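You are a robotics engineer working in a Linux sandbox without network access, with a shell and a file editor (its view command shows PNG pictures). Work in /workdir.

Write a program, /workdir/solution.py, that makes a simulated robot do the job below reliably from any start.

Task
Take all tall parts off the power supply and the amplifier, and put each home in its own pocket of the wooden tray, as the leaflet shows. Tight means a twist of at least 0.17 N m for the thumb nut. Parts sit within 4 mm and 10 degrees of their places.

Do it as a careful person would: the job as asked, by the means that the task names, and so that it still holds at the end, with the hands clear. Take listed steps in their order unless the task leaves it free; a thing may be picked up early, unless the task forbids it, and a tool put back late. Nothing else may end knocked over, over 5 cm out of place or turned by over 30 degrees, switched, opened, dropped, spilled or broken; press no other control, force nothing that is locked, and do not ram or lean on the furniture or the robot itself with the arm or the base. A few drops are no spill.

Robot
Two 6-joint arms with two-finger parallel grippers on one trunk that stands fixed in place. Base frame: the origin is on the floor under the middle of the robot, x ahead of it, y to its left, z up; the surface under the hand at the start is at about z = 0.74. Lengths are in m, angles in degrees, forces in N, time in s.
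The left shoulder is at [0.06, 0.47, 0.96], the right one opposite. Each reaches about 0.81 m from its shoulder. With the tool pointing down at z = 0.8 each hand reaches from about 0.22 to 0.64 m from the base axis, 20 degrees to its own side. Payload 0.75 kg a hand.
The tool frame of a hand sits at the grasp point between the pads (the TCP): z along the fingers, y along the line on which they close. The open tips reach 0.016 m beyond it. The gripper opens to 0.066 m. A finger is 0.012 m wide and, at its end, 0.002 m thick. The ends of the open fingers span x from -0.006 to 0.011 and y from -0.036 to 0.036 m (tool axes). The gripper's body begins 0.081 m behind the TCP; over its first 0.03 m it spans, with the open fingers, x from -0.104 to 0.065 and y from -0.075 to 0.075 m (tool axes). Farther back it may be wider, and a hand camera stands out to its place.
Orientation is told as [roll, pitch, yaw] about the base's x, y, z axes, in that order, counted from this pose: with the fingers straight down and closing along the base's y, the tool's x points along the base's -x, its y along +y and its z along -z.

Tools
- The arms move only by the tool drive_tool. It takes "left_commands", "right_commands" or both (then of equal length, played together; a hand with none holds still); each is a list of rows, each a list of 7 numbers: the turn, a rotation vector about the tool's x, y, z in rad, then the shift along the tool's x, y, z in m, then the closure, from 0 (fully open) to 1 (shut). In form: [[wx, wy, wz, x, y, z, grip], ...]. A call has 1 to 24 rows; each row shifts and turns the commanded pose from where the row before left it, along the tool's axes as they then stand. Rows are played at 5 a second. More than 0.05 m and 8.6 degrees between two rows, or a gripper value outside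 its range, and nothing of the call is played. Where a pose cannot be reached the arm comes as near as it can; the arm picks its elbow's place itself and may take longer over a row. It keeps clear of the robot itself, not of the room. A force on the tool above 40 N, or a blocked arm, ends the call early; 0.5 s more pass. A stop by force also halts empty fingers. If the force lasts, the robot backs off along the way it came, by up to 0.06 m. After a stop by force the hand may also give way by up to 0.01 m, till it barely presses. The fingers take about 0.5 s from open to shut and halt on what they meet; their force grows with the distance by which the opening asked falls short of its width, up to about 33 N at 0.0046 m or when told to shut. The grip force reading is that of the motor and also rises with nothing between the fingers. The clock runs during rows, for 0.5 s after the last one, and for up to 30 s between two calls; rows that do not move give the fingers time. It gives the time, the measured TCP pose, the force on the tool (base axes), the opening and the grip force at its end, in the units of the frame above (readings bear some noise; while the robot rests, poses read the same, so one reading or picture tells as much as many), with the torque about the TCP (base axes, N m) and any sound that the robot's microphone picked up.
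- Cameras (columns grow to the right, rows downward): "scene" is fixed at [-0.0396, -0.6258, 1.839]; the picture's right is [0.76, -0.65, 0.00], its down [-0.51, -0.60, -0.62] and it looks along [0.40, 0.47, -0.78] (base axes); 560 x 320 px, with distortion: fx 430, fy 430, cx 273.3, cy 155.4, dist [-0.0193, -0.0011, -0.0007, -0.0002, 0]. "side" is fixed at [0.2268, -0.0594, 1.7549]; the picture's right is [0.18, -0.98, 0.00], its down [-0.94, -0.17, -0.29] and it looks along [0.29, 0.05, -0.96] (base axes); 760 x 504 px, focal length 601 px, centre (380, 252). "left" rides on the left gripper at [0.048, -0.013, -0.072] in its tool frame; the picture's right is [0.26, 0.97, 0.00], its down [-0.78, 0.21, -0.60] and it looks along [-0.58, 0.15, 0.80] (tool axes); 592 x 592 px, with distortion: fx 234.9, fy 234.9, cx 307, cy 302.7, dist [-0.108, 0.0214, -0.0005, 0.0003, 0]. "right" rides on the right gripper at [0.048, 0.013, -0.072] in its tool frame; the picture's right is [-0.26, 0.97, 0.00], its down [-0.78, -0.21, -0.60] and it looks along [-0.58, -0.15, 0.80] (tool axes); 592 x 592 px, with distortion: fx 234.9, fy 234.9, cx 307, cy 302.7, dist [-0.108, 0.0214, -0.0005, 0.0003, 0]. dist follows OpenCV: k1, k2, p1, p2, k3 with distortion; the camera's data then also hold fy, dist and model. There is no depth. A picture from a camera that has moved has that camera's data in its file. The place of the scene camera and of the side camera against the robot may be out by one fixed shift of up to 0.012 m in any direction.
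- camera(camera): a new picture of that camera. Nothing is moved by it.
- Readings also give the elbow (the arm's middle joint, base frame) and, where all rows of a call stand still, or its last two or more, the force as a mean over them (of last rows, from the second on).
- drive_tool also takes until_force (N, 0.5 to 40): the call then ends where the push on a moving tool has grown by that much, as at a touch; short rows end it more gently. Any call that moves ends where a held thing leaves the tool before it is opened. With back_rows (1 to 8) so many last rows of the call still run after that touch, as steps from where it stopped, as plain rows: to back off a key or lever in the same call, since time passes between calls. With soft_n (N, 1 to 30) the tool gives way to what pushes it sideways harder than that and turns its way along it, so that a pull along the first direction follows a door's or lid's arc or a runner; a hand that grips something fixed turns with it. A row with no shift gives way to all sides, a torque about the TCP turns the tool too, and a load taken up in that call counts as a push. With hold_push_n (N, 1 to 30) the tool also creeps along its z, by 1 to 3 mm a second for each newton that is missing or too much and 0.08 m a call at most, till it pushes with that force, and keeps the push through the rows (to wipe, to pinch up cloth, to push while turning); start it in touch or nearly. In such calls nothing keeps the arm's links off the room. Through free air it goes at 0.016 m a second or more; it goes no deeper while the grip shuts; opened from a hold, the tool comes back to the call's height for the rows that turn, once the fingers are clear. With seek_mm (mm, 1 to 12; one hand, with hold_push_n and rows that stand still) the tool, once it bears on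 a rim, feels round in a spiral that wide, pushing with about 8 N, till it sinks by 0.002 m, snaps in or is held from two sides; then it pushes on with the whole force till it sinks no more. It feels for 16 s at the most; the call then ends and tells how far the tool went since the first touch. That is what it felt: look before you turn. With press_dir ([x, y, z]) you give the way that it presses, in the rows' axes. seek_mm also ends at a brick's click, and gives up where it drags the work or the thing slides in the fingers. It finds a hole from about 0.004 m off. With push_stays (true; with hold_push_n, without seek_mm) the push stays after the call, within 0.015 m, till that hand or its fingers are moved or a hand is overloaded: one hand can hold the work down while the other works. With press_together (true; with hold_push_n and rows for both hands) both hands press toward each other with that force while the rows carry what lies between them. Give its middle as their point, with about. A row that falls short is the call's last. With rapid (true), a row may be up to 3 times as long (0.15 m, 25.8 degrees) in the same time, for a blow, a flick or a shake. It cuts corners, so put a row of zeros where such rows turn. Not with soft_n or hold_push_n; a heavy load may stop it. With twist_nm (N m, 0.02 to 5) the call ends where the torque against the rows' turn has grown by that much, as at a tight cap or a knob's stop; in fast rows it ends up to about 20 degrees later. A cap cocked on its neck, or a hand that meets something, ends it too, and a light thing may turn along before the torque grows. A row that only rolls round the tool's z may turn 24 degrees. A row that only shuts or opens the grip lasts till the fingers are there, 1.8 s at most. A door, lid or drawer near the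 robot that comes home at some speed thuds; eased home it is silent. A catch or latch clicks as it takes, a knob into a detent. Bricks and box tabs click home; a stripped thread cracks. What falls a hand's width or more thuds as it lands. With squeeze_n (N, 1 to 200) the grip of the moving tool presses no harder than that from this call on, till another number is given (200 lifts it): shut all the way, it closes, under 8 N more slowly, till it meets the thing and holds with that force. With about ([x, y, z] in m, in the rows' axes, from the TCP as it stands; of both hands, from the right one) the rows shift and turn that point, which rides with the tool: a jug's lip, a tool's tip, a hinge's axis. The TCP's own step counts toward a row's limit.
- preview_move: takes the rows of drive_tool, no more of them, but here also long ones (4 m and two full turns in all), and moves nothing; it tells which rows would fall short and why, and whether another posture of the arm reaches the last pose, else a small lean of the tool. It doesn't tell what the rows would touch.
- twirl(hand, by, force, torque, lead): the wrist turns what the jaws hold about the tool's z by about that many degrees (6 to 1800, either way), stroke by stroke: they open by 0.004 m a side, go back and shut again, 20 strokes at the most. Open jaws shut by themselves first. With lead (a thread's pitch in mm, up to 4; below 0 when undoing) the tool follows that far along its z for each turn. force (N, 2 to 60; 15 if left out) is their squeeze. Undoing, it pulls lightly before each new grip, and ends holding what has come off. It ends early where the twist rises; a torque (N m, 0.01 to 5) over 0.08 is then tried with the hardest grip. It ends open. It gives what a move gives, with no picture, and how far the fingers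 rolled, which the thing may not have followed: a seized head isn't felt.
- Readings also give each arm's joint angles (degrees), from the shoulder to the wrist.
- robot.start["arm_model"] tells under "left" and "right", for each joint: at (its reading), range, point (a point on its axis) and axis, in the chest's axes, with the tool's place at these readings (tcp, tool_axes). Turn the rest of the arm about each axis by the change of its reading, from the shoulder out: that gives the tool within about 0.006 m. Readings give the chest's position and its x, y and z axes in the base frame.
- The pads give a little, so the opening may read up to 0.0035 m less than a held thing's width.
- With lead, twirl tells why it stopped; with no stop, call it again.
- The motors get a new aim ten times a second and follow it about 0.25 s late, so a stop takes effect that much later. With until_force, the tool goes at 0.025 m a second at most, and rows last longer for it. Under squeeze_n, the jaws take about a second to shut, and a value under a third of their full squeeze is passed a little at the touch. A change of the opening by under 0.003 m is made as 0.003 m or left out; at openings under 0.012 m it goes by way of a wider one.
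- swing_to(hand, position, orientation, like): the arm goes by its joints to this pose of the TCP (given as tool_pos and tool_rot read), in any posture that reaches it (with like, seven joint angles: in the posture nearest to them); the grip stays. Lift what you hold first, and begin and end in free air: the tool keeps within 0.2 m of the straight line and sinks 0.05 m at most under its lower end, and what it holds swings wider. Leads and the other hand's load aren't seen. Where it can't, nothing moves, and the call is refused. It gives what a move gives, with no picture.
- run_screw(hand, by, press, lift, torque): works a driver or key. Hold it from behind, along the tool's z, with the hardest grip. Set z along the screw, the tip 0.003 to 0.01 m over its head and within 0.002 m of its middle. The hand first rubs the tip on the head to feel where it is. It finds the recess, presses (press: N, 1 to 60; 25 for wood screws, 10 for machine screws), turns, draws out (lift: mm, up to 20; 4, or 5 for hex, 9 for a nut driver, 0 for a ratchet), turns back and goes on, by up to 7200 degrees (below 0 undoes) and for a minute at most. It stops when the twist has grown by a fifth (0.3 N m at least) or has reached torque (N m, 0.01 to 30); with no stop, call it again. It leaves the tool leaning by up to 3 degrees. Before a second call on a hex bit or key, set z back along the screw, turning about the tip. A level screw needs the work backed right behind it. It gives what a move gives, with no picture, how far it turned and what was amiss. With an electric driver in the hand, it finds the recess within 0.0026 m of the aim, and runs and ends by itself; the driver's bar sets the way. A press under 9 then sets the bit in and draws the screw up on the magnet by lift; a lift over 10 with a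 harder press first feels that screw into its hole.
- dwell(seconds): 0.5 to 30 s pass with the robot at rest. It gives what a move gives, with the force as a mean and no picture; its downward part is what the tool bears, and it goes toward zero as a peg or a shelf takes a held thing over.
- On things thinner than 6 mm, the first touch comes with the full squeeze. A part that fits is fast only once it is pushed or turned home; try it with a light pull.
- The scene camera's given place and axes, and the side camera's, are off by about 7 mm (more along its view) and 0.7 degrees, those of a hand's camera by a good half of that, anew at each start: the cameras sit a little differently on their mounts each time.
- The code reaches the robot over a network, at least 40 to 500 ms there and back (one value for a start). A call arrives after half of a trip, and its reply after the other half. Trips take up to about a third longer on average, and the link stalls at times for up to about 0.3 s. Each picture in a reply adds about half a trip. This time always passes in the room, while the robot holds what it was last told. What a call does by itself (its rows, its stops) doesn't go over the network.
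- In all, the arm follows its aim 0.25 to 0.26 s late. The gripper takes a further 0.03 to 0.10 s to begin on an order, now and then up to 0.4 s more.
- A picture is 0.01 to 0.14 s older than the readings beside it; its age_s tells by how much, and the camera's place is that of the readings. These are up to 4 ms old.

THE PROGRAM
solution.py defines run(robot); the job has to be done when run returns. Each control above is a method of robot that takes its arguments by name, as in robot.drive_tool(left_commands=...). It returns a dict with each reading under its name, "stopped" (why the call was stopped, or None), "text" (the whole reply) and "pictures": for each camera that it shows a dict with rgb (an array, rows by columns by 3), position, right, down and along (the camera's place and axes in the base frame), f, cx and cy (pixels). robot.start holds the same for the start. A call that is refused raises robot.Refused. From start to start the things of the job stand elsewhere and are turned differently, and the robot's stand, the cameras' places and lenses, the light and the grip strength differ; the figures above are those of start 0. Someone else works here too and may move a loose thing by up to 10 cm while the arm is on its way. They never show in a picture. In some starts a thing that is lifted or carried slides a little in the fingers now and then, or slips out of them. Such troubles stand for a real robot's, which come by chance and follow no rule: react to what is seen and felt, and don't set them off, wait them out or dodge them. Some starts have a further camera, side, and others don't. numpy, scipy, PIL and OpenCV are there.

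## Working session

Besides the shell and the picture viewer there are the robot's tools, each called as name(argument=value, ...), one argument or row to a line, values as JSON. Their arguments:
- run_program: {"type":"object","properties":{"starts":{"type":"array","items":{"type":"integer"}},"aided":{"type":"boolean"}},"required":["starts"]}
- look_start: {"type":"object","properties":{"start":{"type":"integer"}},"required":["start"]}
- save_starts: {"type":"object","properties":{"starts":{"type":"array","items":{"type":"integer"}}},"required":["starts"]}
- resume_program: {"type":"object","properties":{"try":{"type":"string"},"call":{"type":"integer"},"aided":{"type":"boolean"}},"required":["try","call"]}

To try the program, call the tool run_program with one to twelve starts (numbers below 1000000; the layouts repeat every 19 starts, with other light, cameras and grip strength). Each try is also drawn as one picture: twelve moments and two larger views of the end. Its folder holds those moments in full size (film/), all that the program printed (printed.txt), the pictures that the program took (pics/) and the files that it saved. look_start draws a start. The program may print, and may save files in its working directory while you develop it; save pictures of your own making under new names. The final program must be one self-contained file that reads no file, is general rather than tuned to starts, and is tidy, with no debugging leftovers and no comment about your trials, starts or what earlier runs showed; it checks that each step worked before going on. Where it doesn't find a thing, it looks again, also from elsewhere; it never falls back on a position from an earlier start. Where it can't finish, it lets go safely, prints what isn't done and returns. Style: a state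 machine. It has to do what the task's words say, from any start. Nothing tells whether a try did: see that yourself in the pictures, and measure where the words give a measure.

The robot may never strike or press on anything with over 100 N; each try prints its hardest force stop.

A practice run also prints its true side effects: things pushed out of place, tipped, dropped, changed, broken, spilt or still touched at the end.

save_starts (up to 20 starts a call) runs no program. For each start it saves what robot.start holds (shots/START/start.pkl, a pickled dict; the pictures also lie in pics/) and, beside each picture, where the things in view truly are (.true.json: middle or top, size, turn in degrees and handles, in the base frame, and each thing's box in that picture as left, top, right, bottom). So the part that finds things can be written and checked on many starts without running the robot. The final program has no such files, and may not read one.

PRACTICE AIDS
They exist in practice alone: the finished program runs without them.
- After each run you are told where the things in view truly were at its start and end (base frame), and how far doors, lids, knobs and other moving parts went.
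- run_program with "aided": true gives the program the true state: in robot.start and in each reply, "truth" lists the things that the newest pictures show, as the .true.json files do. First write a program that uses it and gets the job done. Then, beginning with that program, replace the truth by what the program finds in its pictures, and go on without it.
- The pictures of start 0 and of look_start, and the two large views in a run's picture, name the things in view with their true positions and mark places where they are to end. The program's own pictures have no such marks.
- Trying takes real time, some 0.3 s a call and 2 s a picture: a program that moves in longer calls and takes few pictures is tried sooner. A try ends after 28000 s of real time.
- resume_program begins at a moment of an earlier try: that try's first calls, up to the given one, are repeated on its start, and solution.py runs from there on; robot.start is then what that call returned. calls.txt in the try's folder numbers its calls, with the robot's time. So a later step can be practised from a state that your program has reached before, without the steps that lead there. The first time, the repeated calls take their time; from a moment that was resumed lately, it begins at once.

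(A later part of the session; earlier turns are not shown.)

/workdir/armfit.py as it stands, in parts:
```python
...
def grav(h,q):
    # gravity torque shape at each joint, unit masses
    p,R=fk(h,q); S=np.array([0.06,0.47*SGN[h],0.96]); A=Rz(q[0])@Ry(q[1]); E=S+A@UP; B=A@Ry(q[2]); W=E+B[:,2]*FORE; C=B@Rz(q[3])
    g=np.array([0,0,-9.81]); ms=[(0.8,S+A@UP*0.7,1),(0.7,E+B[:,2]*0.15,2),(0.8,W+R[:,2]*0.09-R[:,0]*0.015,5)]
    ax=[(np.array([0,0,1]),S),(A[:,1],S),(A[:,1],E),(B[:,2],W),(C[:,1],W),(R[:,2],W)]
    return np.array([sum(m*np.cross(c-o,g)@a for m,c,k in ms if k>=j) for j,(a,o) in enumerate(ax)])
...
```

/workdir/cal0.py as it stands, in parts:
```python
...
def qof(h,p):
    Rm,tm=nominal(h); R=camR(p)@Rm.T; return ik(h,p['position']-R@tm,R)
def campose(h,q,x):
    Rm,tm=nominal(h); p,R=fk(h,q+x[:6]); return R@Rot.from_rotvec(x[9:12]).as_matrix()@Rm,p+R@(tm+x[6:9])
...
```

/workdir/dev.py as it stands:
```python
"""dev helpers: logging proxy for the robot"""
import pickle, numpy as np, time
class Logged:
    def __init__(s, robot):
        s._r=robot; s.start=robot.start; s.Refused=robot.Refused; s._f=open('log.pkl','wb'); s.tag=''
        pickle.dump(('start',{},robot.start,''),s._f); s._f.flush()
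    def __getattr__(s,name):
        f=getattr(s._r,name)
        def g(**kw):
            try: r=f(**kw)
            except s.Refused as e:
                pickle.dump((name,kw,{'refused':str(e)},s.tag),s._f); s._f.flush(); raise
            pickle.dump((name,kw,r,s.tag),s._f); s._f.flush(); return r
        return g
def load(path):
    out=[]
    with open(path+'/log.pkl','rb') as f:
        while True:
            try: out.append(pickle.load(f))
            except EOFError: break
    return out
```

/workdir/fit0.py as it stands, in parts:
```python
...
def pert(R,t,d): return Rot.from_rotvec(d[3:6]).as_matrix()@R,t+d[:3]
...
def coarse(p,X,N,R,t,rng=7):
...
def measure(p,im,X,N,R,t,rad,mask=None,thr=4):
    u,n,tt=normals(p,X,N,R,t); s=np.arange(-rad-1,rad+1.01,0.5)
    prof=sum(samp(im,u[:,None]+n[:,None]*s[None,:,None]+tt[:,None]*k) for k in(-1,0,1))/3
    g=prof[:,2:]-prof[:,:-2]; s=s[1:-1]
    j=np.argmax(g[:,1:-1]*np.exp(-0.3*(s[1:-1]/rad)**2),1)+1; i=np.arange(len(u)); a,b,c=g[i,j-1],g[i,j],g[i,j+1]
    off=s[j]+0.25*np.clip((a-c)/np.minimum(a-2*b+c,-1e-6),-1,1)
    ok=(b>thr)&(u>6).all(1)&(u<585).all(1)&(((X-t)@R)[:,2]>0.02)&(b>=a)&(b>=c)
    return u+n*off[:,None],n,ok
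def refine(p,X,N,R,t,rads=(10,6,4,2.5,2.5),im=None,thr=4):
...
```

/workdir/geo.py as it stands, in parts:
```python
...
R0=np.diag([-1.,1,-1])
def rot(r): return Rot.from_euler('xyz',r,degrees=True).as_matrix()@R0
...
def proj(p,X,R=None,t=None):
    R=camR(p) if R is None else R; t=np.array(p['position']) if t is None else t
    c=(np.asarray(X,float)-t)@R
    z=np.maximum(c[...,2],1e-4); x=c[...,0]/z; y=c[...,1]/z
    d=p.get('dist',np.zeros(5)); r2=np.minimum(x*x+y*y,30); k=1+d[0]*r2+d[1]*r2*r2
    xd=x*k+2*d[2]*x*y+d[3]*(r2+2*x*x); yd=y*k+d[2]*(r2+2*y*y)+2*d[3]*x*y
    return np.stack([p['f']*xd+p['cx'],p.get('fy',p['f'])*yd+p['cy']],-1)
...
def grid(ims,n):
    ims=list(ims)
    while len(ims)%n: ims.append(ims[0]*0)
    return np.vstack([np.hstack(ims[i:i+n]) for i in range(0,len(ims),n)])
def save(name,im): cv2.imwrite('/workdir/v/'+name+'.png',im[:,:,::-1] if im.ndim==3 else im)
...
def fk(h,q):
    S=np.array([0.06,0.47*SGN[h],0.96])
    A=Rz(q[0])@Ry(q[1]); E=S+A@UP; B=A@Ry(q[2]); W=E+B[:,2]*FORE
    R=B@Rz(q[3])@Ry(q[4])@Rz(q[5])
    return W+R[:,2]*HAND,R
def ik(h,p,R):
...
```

View /workdir/v/a.png

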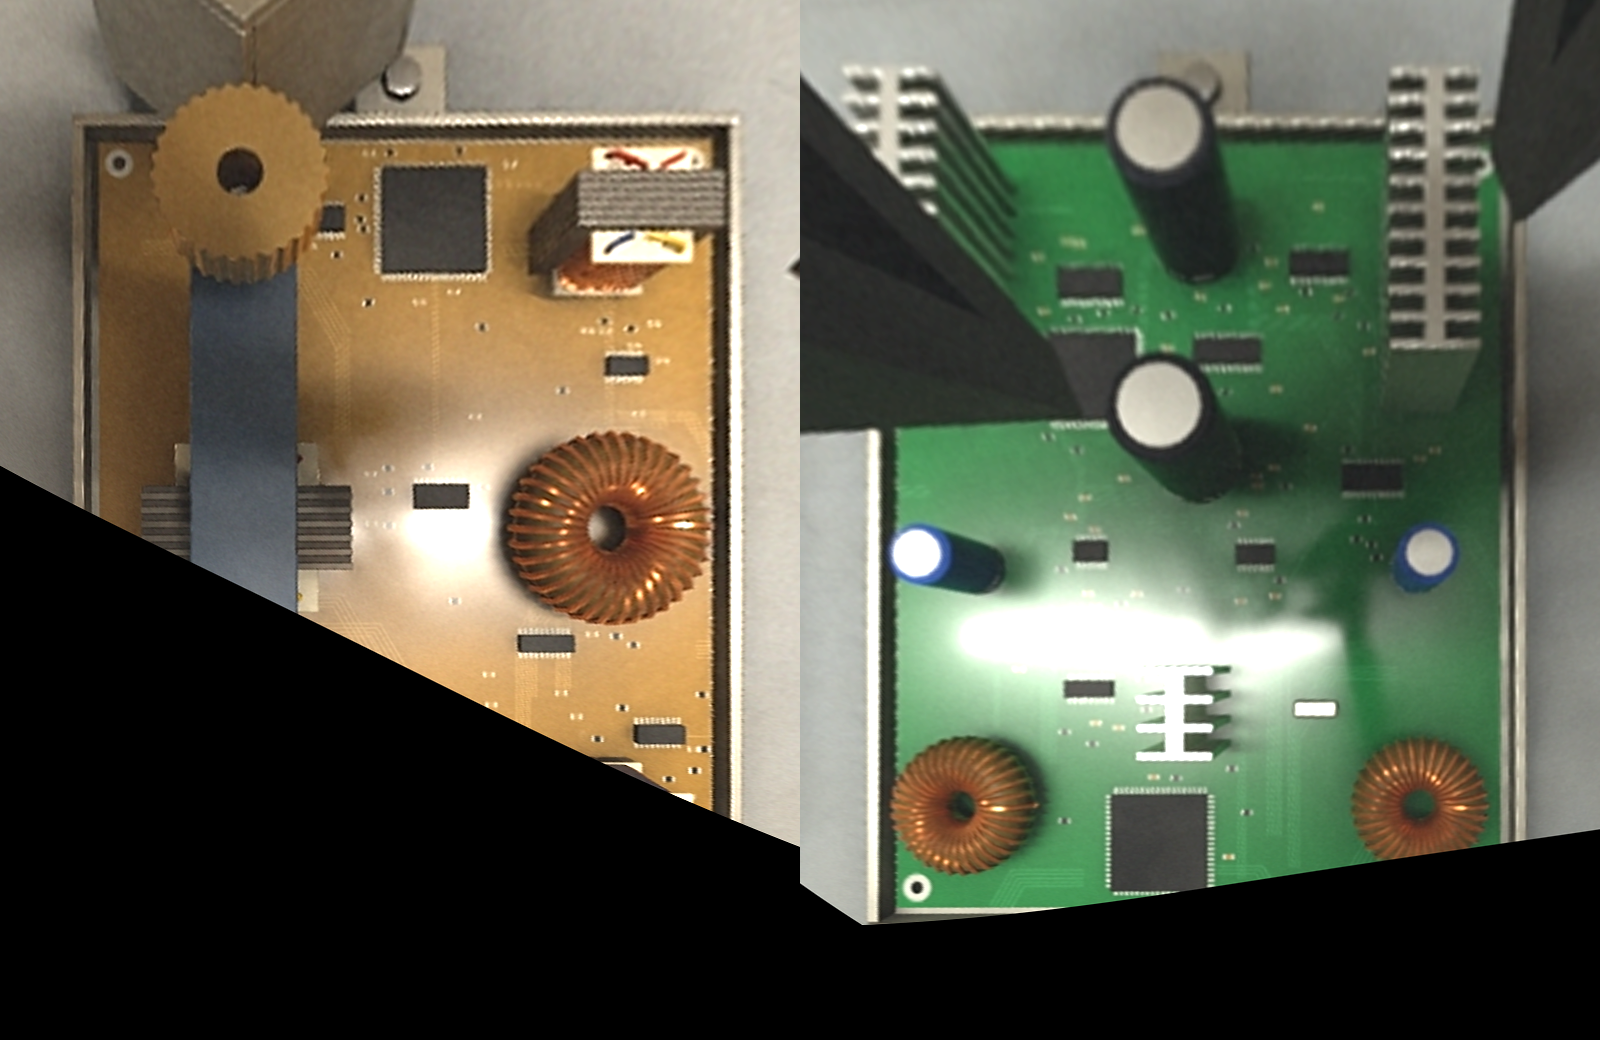

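```bash
cd /workdir; cat > ba_board.py <<'E'
from cal0 import *
CH={'left':[(6.1,75.6,26,26),(-22.5,76,14,7),(52.6,40.7,10,5),(7.8,8.7,13,6),(34.7,-26.6,13.5,5),(61.5,-50,12.5,5),(-26.3,-67.5,16,6.5),(18,-66.5,19,19),(16,-89,14,5)],
'right':[(-26.9,61.5,16,7.5),(30.6,66.1,15,7),(-26.4,37.6,22,22),(7.5,44,16.5,6.5),(43.75,12.4,15.5,7),(-27,-6.1,9,5.5),(14.25,-7.1,10,6),(-27.25,-40.6,12.5,4.5),(-10.1,-79.5,24.5,24.5)]}
def circ(cx,cy,r,z,n,sg):
    a=np.arange(n)*2*np.pi/n; N=np.c_[np.cos(a),np.sin(a),a*0]; return (N*r+[cx,cy,z])/1e3,N*sg,np.zeros(n,int)
def bmodel(x):
    ch=x[:36].reshape(9,4); zc,zb,r1,px,py,W,H,zo=x[36:44]
    def rr(cx,cy,w,h,z,n):
        P=[];N=[]
        for nx,ny in((1,0),(-1,0),(0,1),(0,-1)):
            for s in np.linspace(-.38,.38,n[0] if nx else n[1]):
                P.append([cx+nx*w/2+abs(ny)*s*w,cy+ny*h/2+abs(nx)*s*h,z]); N.append([nx,ny,0])
        return np.array(P)/1e3,np.array(N,float),None
    parts=[rr(*c,zb if c0[3]>15 else zc,(int(c0[3]/2.5)+1,int(c0[2]/2.5)+1)) for c,c0 in zip(ch,C0)]
    parts+=[circ(a*px,b*py,r1,0,12,-1) for a in(1,-1) for b in(1,-1)]
    return np.vstack([p[0] for p in parts]),np.vstack([p[1] for p in parts])
CAL=pickle.load(open('cal0.pkl','rb')); Ls={r:load(r) for r in('runs/004_start7','runs/004_start17')}
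Rb=Rz(-np.pi/2); OUT={}
for h in SGN:
    C0=CH[h]; x=np.r_[np.ravel(C0),1.5,1.5,3.3,70,90,152,192,0]; c=np.array([0.51,0.345*SGN[h],0.7466]); V=[]
    X,N=bmodel(x)
    for run,L in Ls.items():
        for i,(n,k,r,tag) in enumerate(L):
            if n=='camera' and k['camera']==h and tag=='view':
                p=r['pictures'][h]; R,t=campose(h,qof(h,p),CAL[run,h]); R=Rb.T@R; t=Rb.T@(t-c)
                if np.linalg.norm(t)>0.23: continue
                im=p['rgb'][...,1].astype(np.float32)
                R=coarse({**p,'rgb':p['rgb'][...,1:]},X,N,R,t,1.6)
                R,t,cnt,ms=refine(p,X,N,R,t,(4,3,2,2),im,5)
                if cnt>60: V.append([run,i,p,R,t,im])
    print(h,len(V))
    for it in range(3):
        X,N=bmodel(x); M=[measure(p,im,X,N,R,t,1.8,thr=6) for run,i,p,R,t,im in V]
        def res(z):
            X,N=bmodel(z[:44]); e=[]
            for k,(v,(m,n,ok)) in enumerate(zip(V,M)):
                e.append(((proj(v[2],X[ok],*pert(v[3],v[4],z[44+6*k:50+6*k]/[1e3,1e3,1e3,100,100,100]))-m[ok])*n[ok]).sum(1))
            return np.r_[np.concatenate(e),(z[:44]-x)*.1,(z[39:41]-[70,90])*30,z[44:]*.05]
        r=least_squares(res,np.r_[x,np.zeros(6*len(V))],loss='cauchy',f_scale=0.3,max_nfev=8); x=r.x[:44]
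        for k,v in enumerate(V): v[3],v[4]=pert(v[3],v[4],r.x[44+6*k:50+6*k]/[1e3,1e3,1e3,100,100,100])
        print(it,np.median(abs(r.fun)))
    print(np.round(x[:36].reshape(9,4),1).tolist(),x[36:])
    OUT[h]=(x,[(v[0],v[1],v[3],v[4]) for v in V])
pickle.dump(OUT,open('board.pkl','wb'))
E
time python3 ba_board.py
```

```text
left 20
0 0.18312264750574603
1 0.1522231788910942
2 0.15138874239690117
[[6.7, 75.3, 25.7, 26.4], [-21.4, 75.5, 13.4, 6.9], [53.7, 39.7, 10.2, 5.1], [8.4, 8.0, 13.6, 6.5], [28.6, -27.9, 3.0, 4.4], [61.6, -50.1, 12.2, 4.6], [-26.6, -68.1, 16.0, 6.1], [17.7, -67.2, 18.7, 18.7], [15.5, -88.7, 13.7, 5.8]] [  1.22   1.15   3.36  70.01  90.   152.   192.     0.  ]
right 22
0 0.15348477180889525
1 0.1485517122670853
2 0.1518763738503921
[[-27.0, 61.1, 16.3, 8.1], [30.3, 66.0, 15.3, 6.9], [-26.5, 37.8, 22.1, 22.5], [7.2, 44.1, 17.3, 6.9], [43.4, 12.5, 15.5, 7.0], [-26.8, -5.8, 8.9, 5.6], [14.4, -6.7, 10.0, 5.3], [-27.1, -40.2, 12.6, 4.5], [-9.6, -78.4, 24.2, 24.1]] [  1.12   1.13   3.41  70.67  90.   152.   192.     0.  ]
real	0m14.611s
user	0m20.832s
sys	0m0.308s
```

```bash
cd /workdir; cat > fric.py <<'E'
from cal0 import *
exec(open('armfit.py').read().split('def grav')[1].split('for run,L')[0].join(['def grav','']))
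for run in('runs/004_start7','runs/004_start17'):
    L=load(run)
    for hh in SGN:
        D=[];qp=None
        for n,k,r,t in L:
            if n=='swing_to' and 'refused' not in r: h=k['hand']; qc=ik(h,np.array(k['position']),rot(k['orientation']))
            if n=='camera' and t=='view' and h==hh:
                q=qof(h,r['pictures'][h])
                if qp is not None: D.append((np.degrees(q-qp),np.degrees(q-qc),grav(h,q)))
                qp=q
        D=np.array(D); print(run,hh)
        for j in range(6):
            s=''
            for sg in(1,-1):
                m=D[:,0,j]*sg>1.5; e=D[m,1,j]; g=D[m,2,j]
                A=np.c_[g*0+1,g-g.mean()]; c=np.linalg.lstsq(A,e,rcond=None)[0]
                s+=' | n%2d g %.1f e %5.2f sd %.2f slope %5.2f sd %.2f'%(m.sum(),g.mean(),e.mean(),e.std(),c[1] if j else 0,(e-A@c).std())
            print(j,s)
E
python3 fric.py
```

```text
runs/004_start7 left
0  | n16 g 0.0 e  0.01 sd 0.08 slope  0.00 sd 0.08 | n19 g 0.0 e  0.31 sd 0.06 slope  0.00 sd 0.06
1  | n13 g 8.2 e  0.30 sd 0.13 slope  0.06 sd 0.12 | n16 g 6.5 e  2.50 sd 0.28 slope  0.25 sd 0.10
2  | n15 g 3.0 e -0.27 sd 0.15 slope  0.07 sd 0.15 | n16 g 3.4 e  0.77 sd 0.25 slope  0.51 sd 0.24
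3  | n17 g -0.1 e -0.22 sd 0.22 slope  0.29 sd 0.22 | n17 g 0.1 e  0.04 sd 0.17 slope  0.34 sd 0.17
4  | n15 g 0.2 e -0.09 sd 0.23 slope  0.93 sd 0.20 | n19 g 0.2 e  0.35 sd 0.25 slope -0.69 sd 0.24
5  | n15 g -0.0 e  0.08 sd 0.22 slope 14.94 sd 0.22 | n20 g 0.0 e  0.32 sd 0.21 slope -59.03 sd 0.18
runs/004_start7 right
0  | n17 g 0.0 e  0.01 sd 0.06 slope  0.00 sd 0.06 | n17 g 0.0 e  0.27 sd 0.07 slope  0.00 sd 0.07
1  | n13 g 8.2 e  0.33 sd 0.15 slope  0.13 sd 0.13 | n13 g 7.1 e  2.54 sd 0.22 slope  0.31 sd 0.10
2  | n15 g 3.1 e  0.11 sd 0.18 slope -0.41 sd 0.17 | n16 g 3.4 e  0.74 sd 0.27 slope  0.08 sd 0.27
3  | n17 g -0.1 e -0.06 sd 0.19 slope -0.18 sd 0.19 | n17 g 0.1 e  0.10 sd 0.20 slope  0.70 sd 0.18
4  | n16 g 0.2 e -0.27 sd 0.27 slope -0.48 sd 0.27 | n18 g 0.3 e  0.28 sd 0.16 slope  0.15 sd 0.16
5  | n18 g -0.0 e -0.01 sd 0.26 slope -20.98 sd 0.25 | n17 g 0.0 e  0.15 sd 0.21 slope -65.58 sd 0.19
runs/004_start17 left
0  | n16 g 0.0 e -0.08 sd 0.05 slope  0.00 sd 0.05 | n18 g 0.0 e  0.19 sd 0.06 slope  0.00 sd 0.06
1  | n18 g 8.4 e  0.59 sd 0.14 slope  0.12 sd 0.11 | n15 g 7.1 e  2.49 sd 0.28 slope  0.26 sd 0.09
2  | n16 g 3.1 e -0.27 sd 0.16 slope -0.03 sd 0.16 | n16 g 3.5 e  0.42 sd 0.20 slope -0.30 sd 0.19
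3  | n19 g -0.1 e -0.26 sd 0.22 slope  0.21 sd 0.21 | n14 g 0.2 e  0.02 sd 0.30 slope  1.24 sd 0.25
4  | n17 g 0.2 e -0.03 sd 0.18 slope  0.26 sd 0.18 | n16 g 0.3 e  0.29 sd 0.17 slope -0.13 sd 0.17
5  | n15 g -0.0 e  0.02 sd 0.25 slope -23.90 sd 0.25 | n18 g 0.0 e  0.35 sd 0.22 slope -5.38 sd 0.22
runs/004_start17 right
0  | n17 g 0.0 e -0.05 sd 0.06 slope  0.00 sd 0.06 | n15 g 0.0 e  0.23 sd 0.08 slope  0.00 sd 0.08
1  | n15 g 8.5 e  0.51 sd 0.15 slope  0.17 sd 0.10 | n14 g 6.9 e  2.60 sd 0.34 slope  0.27 sd 0.08
2  | n15 g 3.1 e -0.13 sd 0.15 slope -0.22 sd 0.13 | n17 g 3.5 e  0.41 sd 0.21 slope -0.16 sd 0.21
3  | n16 g -0.1 e -0.16 sd 0.46 slope  0.40 sd 0.46 | n18 g 0.1 e -0.00 sd 0.21 slope  0.19 sd 0.21
4  | n17 g 0.2 e -0.08 sd 0.23 slope  0.13 sd 0.23 | n16 g 0.2 e  0.30 sd 0.24 slope  0.40 sd 0.23
5  | n16 g -0.0 e -0.05 sd 0.23 slope -56.45 sd 0.21 | n17 g 0.0 e  0.22 sd 0.46 slope 17.47 sd 0.45
```

```bash
cd /workdir; cat > solution.py <<'E'
import numpy as np, sys
sys.path.insert(0,'/workdir')
from dev import Logged
from geo import *
def rpy(R): return Rot.from_matrix(R@R0).as_euler('xyz',degrees=True)
def run(robot):
    robot=Logged(robot)
    for h,s in (('left',1),('right',-1)):
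        robot.tag='finger'
        robot.swing_to(hand=h,position=[0.60,0.03*s,0.90],orientation=[0,-75,-25*s])
        for g in (0,0.25,0.5,0.75,0.9,1.0,0):
            robot.drive_tool(**{h+'_commands':[[0,0,0,0,0,0,g]]})
            robot.camera(camera=h)
        robot.swing_to(hand=h,position=[0.3,0.4*s,0.98],orientation=[0,0,0])
    h='left'; s=1
    R=Rot.from_euler('ZY',[-40*s,-20],degrees=True).as_matrix()@R0; p=np.array([0.47,0.06*s,0.83])
    robot.swing_to(hand=h,position=p.tolist(),orientation=rpy(R).tolist())
    q=ik(h,p,R)
    for j,st,n in ((0,0.06,10),(1,0.1,12),(2,0.1,12),(4,0.12,10)):
        for k,d in enumerate([st]*n+[-st-(1.8 if j==1 else 0)]+[-st]*(n+3)):
            q[j]+=np.radians(d); p2,R2=fk(h,q)
            robot.tag='j%d %.3f'%(j,d)
            r=robot.drive_tool(left_commands=[[*Rot.from_matrix(R.T@R2).as_rotvec().tolist(),*(R.T@(p2-p)).tolist(),0]])
            p,R=p2,R2
            m=ik(h,np.array(r['left_tool_pos']),rot(r['left_tool_rot']))
            print(j,'%.2f cmd %.2f meas %.2f'%(d,np.degrees(q[j]),np.degrees(m[j])),np.round(np.degrees(m-q),2),r['left_tool_pos'],r['t'])
    for i in range(6):
        r=robot.dwell(seconds=2); print(r['left_tool_pos'],r['left_joint angles'])
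E
```

```text
(no output)
```

run_program(
  starts=[7],
)

```text
start 7: the program ran to its end; ended at 138 s after 143 calls; force stops 0; side effects: none; picture: runs/005_start7/film.png
truly, at the start (base frame, m): pocket tray middle [0.505, -0.012, 0.746], turned -90.0 degrees; main transformer middle [0.51, 0.383, 0.764], turned -90.0 degrees; little choke middle [0.578, 0.3, 0.76], turned -90.0 degrees; little choke middle [0.442, 0.3, 0.76], turned -90.0 degrees; wide ring coil middle [0.51, 0.3, 0.755], turned -90.0 degrees; narrow ring coil middle [0.442, -0.291, 0.753], turned -90.0 degrees; narrow ring coil middle [0.442, -0.399, 0.753], turned -90.0 degrees; long cooling block middle [0.566, -0.291, 0.764], turned -90.0 degrees; long cooling block middle [0.566, -0.399, 0.764], turned -90.0 degrees; short cooling block middle [0.465, -0.345, 0.759], turned -90.0 degrees; fat capacitor middle [0.58, -0.345, 0.765], turned -90.0 degrees; fat capacitor middle [0.526, -0.345, 0.765], turned -90.0 degrees; slim capacitor middle [0.499, -0.291, 0.759], turned -90.0 degrees; slim capacitor middle [0.499, -0.399, 0.759], turned -90.0 degrees; shield cover middle [0.628, 0.381, 0.767], turned -45.0 degrees; steel brace middle [0.51, 0.383, 0.793], turned -90.0 degrees
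truly, at the end (base frame, m): pocket tray middle [0.505, -0.012, 0.746], turned -90.0 degrees; main transformer middle [0.51, 0.383, 0.764], turned -90.0 degrees; little choke middle [0.578, 0.3, 0.76], turned -90.0 degrees; little choke middle [0.442, 0.3, 0.76], turned -90.0 degrees; wide ring coil middle [0.51, 0.3, 0.755], turned -90.0 degrees; narrow ring coil middle [0.442, -0.291, 0.753], turned -90.0 degrees; narrow ring coil middle [0.442, -0.399, 0.753], turned -90.0 degrees; long cooling block middle [0.566, -0.291, 0.764], turned -90.0 degrees; long cooling block middle [0.566, -0.399, 0.764], turned -90.0 degrees; short cooling block middle [0.465, -0.345, 0.759], turned -90.0 degrees; fat capacitor middle [0.58, -0.345, 0.765], turned -90.0 degrees; fat capacitor middle [0.526, -0.345, 0.765], turned -90.0 degrees; slim capacitor middle [0.499, -0.291, 0.759], turned -90.0 degrees; slim capacitor middle [0.499, -0.399, 0.759], turned -90.0 degrees; shield cover middle [0.628, 0.381, 0.767], turned -45.0 degrees; steel brace middle [0.51, 0.383, 0.793], turned -90.0 degrees
s 44.39 [-0.04  1.92  1.26  0.26 -0.41  0.01] [0.4657, 0.0613, 0.8279] 103.5
4 0.12 cmd 44.92 meas 44.48 [-0.03  1.92  1.17  0.25 -0.44  0.02] [0.4659, 0.0612, 0.8283] 104.3
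4 0.12 cmd 45.04 meas 44.78 [-0.01  1.93  1.05  0.2  -0.26  0.08] [0.4657, 0.0615, 0.8285] 105.2
4 0.12 cmd 45.16 meas 44.70 [-0.03  1.89  1.08  0.22 -0.46  0.05] [0.4658, 0.0613, 0.8289] 106.0
4 0.12 cmd 45.28 meas 44.75 [-0.03  1.83  1.08  0.22 -0.53  0.04] [0.4657, 0.0613, 0.8294] 106.9
4 0.12 cmd 45.40 meas 45.18 [-0.03  1.81  1.05 -0.13 -0.22  0.3 ] [0.4643, 0.0616, 0.8293] 107.8
4 0.12 cmd 45.52 meas 45.24 [ 0.01  1.79  0.99 -0.29 -0.28  0.45] [0.4644, 0.0615, 0.8297] 108.6
4 0.12 cmd 45.64 meas 45.31 [ 0.01  1.82  0.88 -0.3  -0.33  0.46] [0.4646, 0.0613, 0.8299] 109.5
4 -0.12 cmd 45.52 meas 45.34 [ 0.01  1.81  0.87 -0.25 -0.18  0.34] [0.4647, 0.0614, 0.8301] 110.3
4 -0.12 cmd 45.40 meas 45.25 [ 0.02  1.77  0.91 -0.24 -0.15  0.33] [0.4649, 0.0613, 0.8304] 111.2
4 -0.12 cmd 45.28 meas 45.34 [ 0.02  1.77  0.82 -0.25  0.06  0.35] [0.4651, 0.0612, 0.8308] 112.0
4 -0.12 cmd 45.16 meas 45.00 [ 0.05  1.72  0.82 -0.   -0.16  0.39] [0.4665, 0.0609, 0.8317] 112.9
4 -0.12 cmd 45.04 meas 45.04 [ 0.06  1.71  0.79 -0.01 -0.    0.4 ] [0.4666, 0.0609, 0.8319] 113.7
4 -0.12 cmd 44.92 meas 44.92 [0.04 1.67 0.85 0.06 0.01 0.24] [0.4667, 0.0608, 0.8321] 114.6
4 -0.12 cmd 44.80 meas 44.98 [0.03 1.74 0.72 0.06 0.18 0.23] [0.4669, 0.0605, 0.8321] 115.4
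4 -0.12 cmd 44.68 meas 44.97 [0.03 1.69 0.58 0.09 0.29 0.23] [0.4676, 0.0599, 0.8334] 116.4
4 -0.12 cmd 44.56 meas 45.03 [0.04 1.69 0.52 0.09 0.47 0.23] [0.4677, 0.0598, 0.8337] 117.2
4 -0.12 cmd 44.44 meas 44.69 [-0.    1.67  0.57 -0.22  0.25  0.31] [0.4675, 0.0583, 0.8341] 118.1
4 -0.12 cmd 44.32 meas 44.54 [ 0.02  1.61  0.66 -0.35  0.22  0.43] [0.4675, 0.0582, 0.8343] 119.0
4 -0.12 cmd 44.20 meas 44.59 [ 0.02  1.61  0.61 -0.35  0.39  0.44] [0.4676, 0.0581, 0.8345] 119.8
4 -0.12 cmd 44.08 meas 43.91 [ 0.03  1.62  0.6  -0.   -0.17  0.29] [0.4698, 0.0571, 0.8353] 120.7
4 -0.12 cmd 43.96 meas 43.90 [ 0.04  1.61  0.62 -0.01 -0.06  0.3 ] [0.4698, 0.0572, 0.8353] 121.5
[0.4696, 0.0571, 0.8353] [45.9, 40.3, 0.0, 75.0, -2.8, 43.9, 7.0]
[0.4695, 0.0571, 0.8355] [45.9, 40.3, 0.0, 75.1, -2.8, 43.9, 7.0]
[0.4694, 0.0571, 0.8357] [45.9, 40.2, 0.0, 75.1, -2.8, 43.8, 7.0]
[0.4695, 0.0569, 0.8359] [45.9, 40.2, 0.0, 75.1, -2.8, 43.8, 7.0]
[0.4695, 0.0568, 0.8361] [45.9, 40.2, 0.0, 75.1, -2.8, 43.8, 7.0]
[0.4694, 0.0568, 0.8363] [45.9, 40.1, 0.0, 75.2, -2.8, 43.8, 7.0]
```

```bash
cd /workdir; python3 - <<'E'
import re
rows=[l for l in open('runs/005_start7/printed.txt') if re.match(r'\d -?\d',l)]
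for j in '0124':
    R=[l.split() for l in rows if l[0]==j]; c0=float(R[0][3])
    print(j,' '.join('%.2f>%.2f'%(float(r[3])-c0,float(r[5])-c0) for r in R))
from dev import *; from geo import *
L=load('runs/005_start7')
P=[(L[i-1][2][k['camera']+'_finger_gap'],r['pictures'][k['camera']]) for i,(n,k,r,t) in enumerate(L) if n=='camera']
print([p[0] for p in P])
def g(p): return (255*(p['rgb']/255.)**0.55).astype(np.uint8)
save('a',grid([cv2.resize(g(P[i][1])[200:],None,fx=1.5,fy=1.5,interpolation=cv2.INTER_CUBIC) for i in (0,2,5,12)],2))
E
```

```text
0 0.00>0.12 0.06>0.12 0.12>0.13 0.18>0.11 0.24>0.12 0.30>0.17 0.36>0.23 0.42>0.30 0.48>0.38 0.54>0.41 0.48>0.41 0.42>0.41 0.36>0.40 0.30>0.39 0.24>0.39 0.18>0.38 0.12>0.32 0.06>0.31 0.00>0.30 -0.06>0.11 -0.12>0.04 -0.18>-0.01 -0.24>-0.08 -0.30>-0.23
1 0.00>0.59 0.10>0.62 0.20>0.61 0.30>0.59 0.40>0.60 0.50>0.61 0.60>0.62 0.70>0.77 0.80>0.98 0.90>0.99 1.00>1.05 1.10>1.17 -0.80>1.14 -0.90>1.14 -1.00>1.12 -1.10>1.11 -1.20>1.06 -1.30>1.06 -1.40>1.05 -1.50>0.96 -1.60>0.96 -1.70>0.97 -1.80>0.89 -1.90>0.87 -2.00>0.62 -2.10>0.59 -2.20>0.58 -2.30>0.55
2 0.00>0.48 0.10>0.61 0.20>0.64 0.30>1.20 0.40>1.16 0.50>1.15 0.60>1.23 0.70>1.24 0.80>1.36 0.90>1.40 1.00>1.42 1.10>1.55 1.00>1.60 0.90>1.62 0.80>1.59 0.70>1.63 0.60>1.65 0.50>1.56 0.40>1.48 0.30>1.46 0.20>1.30 0.10>1.36 0.00>1.14 -0.10>1.09 -0.20>0.97 -0.30>0.95 -0.40>0.77 -0.50>0.78
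4 0.00>-0.20 0.12>-0.11 0.24>-0.17 0.36>-0.08 0.48>0.22 0.60>0.14 0.72>0.19 0.84>0.62 0.96>0.68 1.08>0.75 0.96>0.78 0.84>0.69 0.72>0.78 0.60>0.44 0.48>0.48 0.36>0.36 0.24>0.42 0.12>0.41 0.00>0.47 -0.12>0.13 -0.24>-0.02 -0.36>0.03 -0.48>-0.65 -0.60>-0.66
[0.066, 0.05, 0.033, 0.017, 0.006, 0.0, 0.0659, 0.066, 0.05, 0.033, 0.0159, 0.006, 0.0, 0.0659]
```

View /workdir/v/a.png

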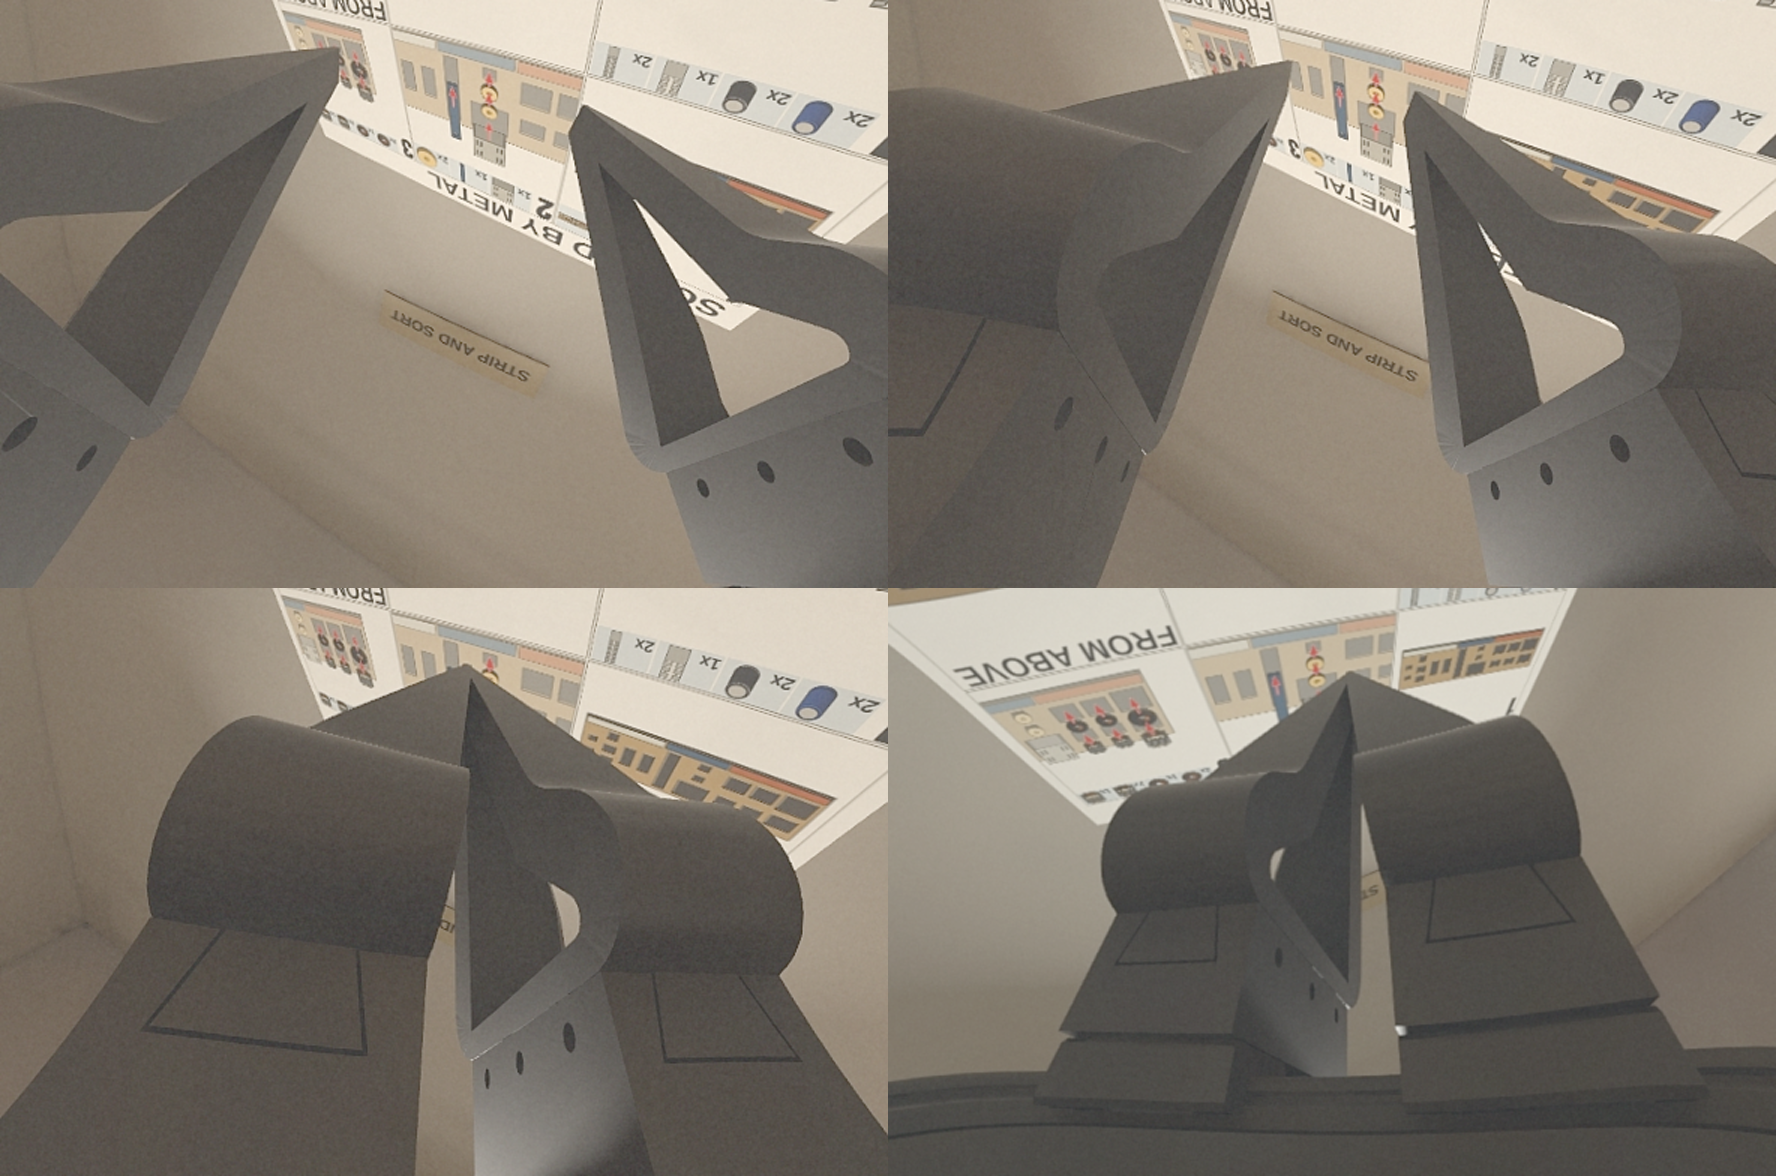

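```bash
cd /workdir; python3 - <<'E'
from dev import *; from geo import *
np.set_printoptions(precision=2,suppress=True,linewidth=200)
L=load('runs/005_start7'); q0=None
for n,k,r,t in L:
    if t.startswith('j') and n=='drive_tool' and t[1] in '012':
        m=np.degrees(ik('left',np.array(r['left_tool_pos']),rot(r['left_tool_rot'])))
        if q0 is None: q0=m; j0=np.array(r['left_joint angles'])
        print(t,' '.join('%5.2f'%v for v in m-q0),'|',' '.join('%4.1f'%v for v in np.delete(np.array(r['left_joint angles'])-j0,2)))
E
```

```text
j0 0.060  0.00  0.00  0.00  0.00  0.00  0.00 |  0.0  0.0  0.0  0.0  0.0  0.0
j0 0.060 -0.00 -0.02  0.01  0.02 -0.10 -0.02 |  0.0  0.0  0.0  0.0  0.0  0.0
j0 0.060  0.01  0.01 -0.06 -0.08 -0.06  0.26 |  0.0  0.0 -0.1  0.0  0.0 -0.1
j0 0.060 -0.01  0.03 -0.07  0.04 -0.15  0.25 |  0.0  0.1 -0.1  0.0 -0.1 -0.2
j0 0.060 -0.00  0.04 -0.10  0.04 -0.14  0.26 |  0.0  0.1 -0.1  0.0 -0.1 -0.2
j0 0.060  0.04  0.12 -0.24 -0.03 -0.08  0.44 | -0.1  0.1 -0.1  0.0 -0.1 -0.4
j0 0.060  0.11  0.14 -0.29 -0.06 -0.06  0.53 | -0.1  0.1 -0.1  0.0 -0.1 -0.5
j0 0.060  0.18  0.11 -0.25  0.05 -0.06  0.52 | -0.2  0.1 -0.1  0.0 -0.1 -0.6
j0 0.060  0.26  0.14 -0.24  0.02 -0.10  0.62 | -0.3  0.1 -0.2  0.1 -0.2 -0.7
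j0 0.060  0.29  0.12 -0.20  0.30 -0.20  0.16 | -0.3  0.1 -0.2 -0.3 -0.2 -0.1
j0 -0.060  0.29  0.14 -0.22  0.35 -0.19  0.03 | -0.3  0.2 -0.2 -0.3 -0.2  0.0
j0 -0.060  0.29  0.16 -0.25  0.34 -0.18  0.04 | -0.3  0.2 -0.2 -0.3 -0.2  0.1
j0 -0.060  0.28  0.17 -0.25  0.39 -0.18 -0.11 | -0.3  0.2 -0.2 -0.4 -0.2  0.2
j0 -0.060  0.27  0.16 -0.18  0.19 -0.36  0.22 | -0.3  0.2 -0.2 -0.2 -0.3 -0.1
j0 -0.060  0.27  0.16 -0.14  0.02 -0.52  0.43 | -0.3  0.2 -0.1 -0.1 -0.5 -0.3
j0 -0.060  0.25  0.16 -0.08  0.03 -0.58  0.41 | -0.3  0.2 -0.1 -0.1 -0.5 -0.3
j0 -0.060  0.20  0.19 -0.07  0.01 -0.62  0.47 | -0.2  0.2 -0.1 -0.1 -0.5 -0.3
j0 -0.060  0.19  0.23 -0.13 -0.00 -0.50  0.46 | -0.2  0.2 -0.1 -0.1 -0.5 -0.3
j0 -0.060  0.18  0.22 -0.07  0.01 -0.55  0.44 | -0.2  0.2  0.0 -0.1 -0.6 -0.3
j0 -0.060 -0.01  0.25 -0.10  0.09 -0.54  0.21 |  0.0  0.2  0.0 -0.1 -0.6 -0.1
j0 -0.060 -0.08  0.25 -0.08  0.17 -0.56  0.27 |  0.1  0.3  0.0 -0.1 -0.6 -0.2
j0 -0.060 -0.13  0.23 -0.06  0.20 -0.55  0.20 |  0.1  0.3  0.0 -0.1 -0.6 -0.2
j0 -0.060 -0.20  0.19  0.05  0.14 -0.64  0.36 |  0.2  0.3  0.0 -0.2 -0.6 -0.2
j0 -0.060 -0.35  0.29 -0.13  0.33 -0.44  0.09 |  0.3  0.3  0.0 -0.2 -0.6 -0.1
j1 0.100 -0.38  0.29 -0.07  0.35 -0.49  0.05 |  0.4  0.3  0.0 -0.3 -0.6 -0.1
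j1 0.100 -0.39  0.32 -0.09  0.35 -0.50  0.04 |  0.4  0.3  0.1 -0.3 -0.6 -0.1
j1 0.100 -0.35  0.31 -0.03  0.17 -0.67  0.30 |  0.4  0.3  0.1 -0.3 -0.7 -0.1
j1 0.100 -0.40  0.29  0.05  0.32 -0.62  0.14 |  0.4  0.3  0.1 -0.3 -0.6 -0.1
j1 0.100 -0.40  0.30  0.06  0.32 -0.63  0.14 |  0.4  0.3  0.1 -0.3 -0.6 -0.1
j1 0.100 -0.41  0.31  0.09  0.32 -0.67  0.13 |  0.4  0.4  0.1 -0.3 -0.6 -0.1
j1 0.100 -0.37  0.31  0.12  0.18 -0.82  0.26 |  0.4  0.4  0.1 -0.3 -0.8 -0.1
j1 0.100 -0.36  0.47  0.06  0.18 -0.92  0.27 |  0.4  0.5  0.1 -0.3 -1.0 -0.1
j1 0.100 -0.38  0.68  0.12  0.24 -0.57  0.21 |  0.4  0.7  0.1 -0.2 -0.5 -0.1
j1 0.100 -0.38  0.69  0.12  0.24 -0.59  0.21 |  0.4  0.8  0.1 -0.2 -0.5 -0.1
j1 0.100 -0.36  0.74  0.03  0.21 -0.45  0.24 |  0.4  0.8  0.1 -0.2 -0.5 -0.1
j1 0.100 -0.36  0.87  0.07  0.22 -0.62  0.23 |  0.4  0.9  0.1 -0.2 -0.6 -0.1
j1 -1.900 -0.39  0.84  0.15  0.23 -0.67  0.19 |  0.4  0.9  0.1 -0.3 -0.6 -0.1
j1 -0.100 -0.38  0.83  0.12  0.23 -0.63  0.20 |  0.4  0.9  0.1 -0.3 -0.6 -0.1
j1 -0.100 -0.39  0.82  0.08  0.23 -0.58  0.20 |  0.4  0.8  0.1 -0.3 -0.5 -0.1
j1 -0.100 -0.41  0.80  0.04  0.36 -0.41  0.09 |  0.4  0.8  0.1 -0.3 -0.4 -0.1
j1 -0.100 -0.39  0.76  0.02  0.24 -0.56  0.19 |  0.4  0.8  0.0 -0.3 -0.5  0.0
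j1 -0.100 -0.40  0.75 -0.01  0.24 -0.52  0.18 |  0.4  0.8  0.1 -0.3 -0.6  0.0
j1 -0.100 -0.41  0.75 -0.04  0.25 -0.49  0.17 |  0.4  0.8  0.1 -0.2 -0.6 -0.1
j1 -0.100 -0.43  0.66  0.07  0.27 -0.60  0.13 |  0.4  0.7  0.1 -0.2 -0.6 -0.1
j1 -0.100 -0.41  0.66 -0.00  0.23 -0.34  0.19 |  0.4  0.7  0.0 -0.2 -0.4 -0.1
j1 -0.100 -0.42  0.67 -0.09  0.23 -0.26  0.18 |  0.4  0.7  0.0 -0.2 -0.3 -0.1
j1 -0.100 -0.41  0.58  0.02  0.42 -0.57  0.05 |  0.4  0.6  0.0 -0.4 -0.5  0.0
j1 -0.100 -0.42  0.57 -0.01  0.42 -0.52  0.04 |  0.4  0.6  0.0 -0.4 -0.5  0.1
j1 -0.100 -0.48  0.31  0.01  0.54 -0.58 -0.18 |  0.4  0.4  0.0 -0.5 -0.5  0.1
j1 -0.100 -0.48  0.28  0.03  0.54 -0.56 -0.19 |  0.4  0.3  0.0 -0.5 -0.5  0.1
j1 -0.100 -0.48  0.28 -0.05  0.51 -0.38 -0.17 |  0.4  0.3  0.0 -0.5 -0.4  0.1
j1 -0.100 -0.47  0.25 -0.11  0.49 -0.19 -0.13 |  0.4  0.2  0.0 -0.4 -0.3  0.1
j2 0.100 -0.43  0.15 -0.11  0.02 -0.55  0.71 |  0.4  0.1  0.0  0.0 -0.6 -0.6
j2 0.100 -0.44  0.06  0.02  0.05 -0.69  0.68 |  0.4  0.1  0.0  0.0 -0.6 -0.6
j2 0.100 -0.43  0.10  0.05  0.03 -0.66  0.71 |  0.4  0.1  0.2  0.0 -0.7 -0.6
j2 0.100 -0.44 -0.08  0.61  0.34 -1.01  0.17 |  0.4  0.0  0.6 -0.3 -1.0 -0.1
j2 0.100 -0.42 -0.07  0.57  0.56 -0.96 -0.16 |  0.4 -0.1  0.6 -0.6 -1.0  0.3
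j2 0.100 -0.42 -0.08  0.56  0.56 -0.93 -0.15 |  0.4 -0.1  0.7 -0.6 -1.0  0.3
j2 0.100 -0.45 -0.14  0.64  0.68 -0.74 -0.26 |  0.4 -0.1  0.7 -0.6 -0.7  0.3
j2 0.100 -0.44 -0.17  0.65  0.67 -0.73 -0.25 |  0.4 -0.1  0.7 -0.6 -0.7  0.3
j2 0.100 -0.46 -0.19  0.77  0.71 -0.72 -0.39 |  0.4 -0.2  0.8 -0.6 -0.7  0.4
j2 0.100 -0.43 -0.22  0.81  0.47 -0.75  0.27 |  0.4 -0.2  0.8 -0.5 -0.7 -0.2
j2 0.100 -0.43 -0.24  0.83  0.47 -0.75  0.28 |  0.4 -0.2  0.9 -0.5 -0.7 -0.2
j2 0.100 -0.42 -0.28  0.96  0.44 -0.65  0.31 |  0.4 -0.2  1.0 -0.5 -0.7 -0.2
j2 -0.100 -0.42 -0.30  1.01  0.44 -0.67  0.31 |  0.4 -0.3  1.1 -0.5 -0.7 -0.2
j2 -0.100 -0.41 -0.33  1.03  0.43 -0.67  0.32 |  0.4 -0.3  1.1 -0.5 -0.7 -0.2
j2 -0.100 -0.42 -0.34  1.00  0.44 -0.62  0.31 |  0.4 -0.3  1.1 -0.5 -0.7 -0.2
j2 -0.100 -0.46 -0.40  1.04  0.51 -0.40  0.32 |  0.4 -0.3  1.1 -0.5 -0.4 -0.3
j2 -0.100 -0.43 -0.44  1.06  0.42 -0.48  0.31 |  0.4 -0.4  1.0 -0.4 -0.4 -0.3
j2 -0.100 -0.46 -0.43  0.97  0.43 -0.40  0.29 |  0.4 -0.4  1.0 -0.4 -0.4 -0.3
j2 -0.100 -0.44 -0.46  0.89  0.43 -0.40  0.31 |  0.4 -0.4  0.9 -0.4 -0.4 -0.3
j2 -0.100 -0.45 -0.49  0.87  0.45 -0.44  0.28 |  0.4 -0.4  0.9 -0.4 -0.4 -0.3
j2 -0.100 -0.43 -0.44  0.71  0.44 -0.34  0.31 |  0.4 -0.5  0.8 -0.4 -0.4 -0.3
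j2 -0.100 -0.45 -0.55  0.77  0.48 -0.48  0.26 |  0.4 -0.5  0.7 -0.4 -0.4 -0.3
j2 -0.100 -0.45 -0.55  0.55  0.49 -0.36  0.26 |  0.4 -0.5  0.6 -0.4 -0.4 -0.3
j2 -0.100 -0.46 -0.57  0.50  0.50 -0.39  0.25 |  0.4 -0.5  0.5 -0.4 -0.4 -0.3
j2 -0.100 -0.43 -0.57  0.38  0.36 -0.38  0.38 |  0.4 -0.5  0.4 -0.4 -0.4 -0.3
j2 -0.100 -0.44 -0.60  0.36  0.38 -0.42  0.36 |  0.4 -0.6  0.4 -0.4 -0.4 -0.3
j2 -0.100 -0.44 -0.58  0.19  0.37 -0.28  0.37 |  0.4 -0.6  0.3 -0.4 -0.4 -0.3
j2 -0.100 -0.44 -0.62  0.19  0.39 -0.34  0.36 |  0.4 -0.6  0.3 -0.4 -0.4 -0.3
```

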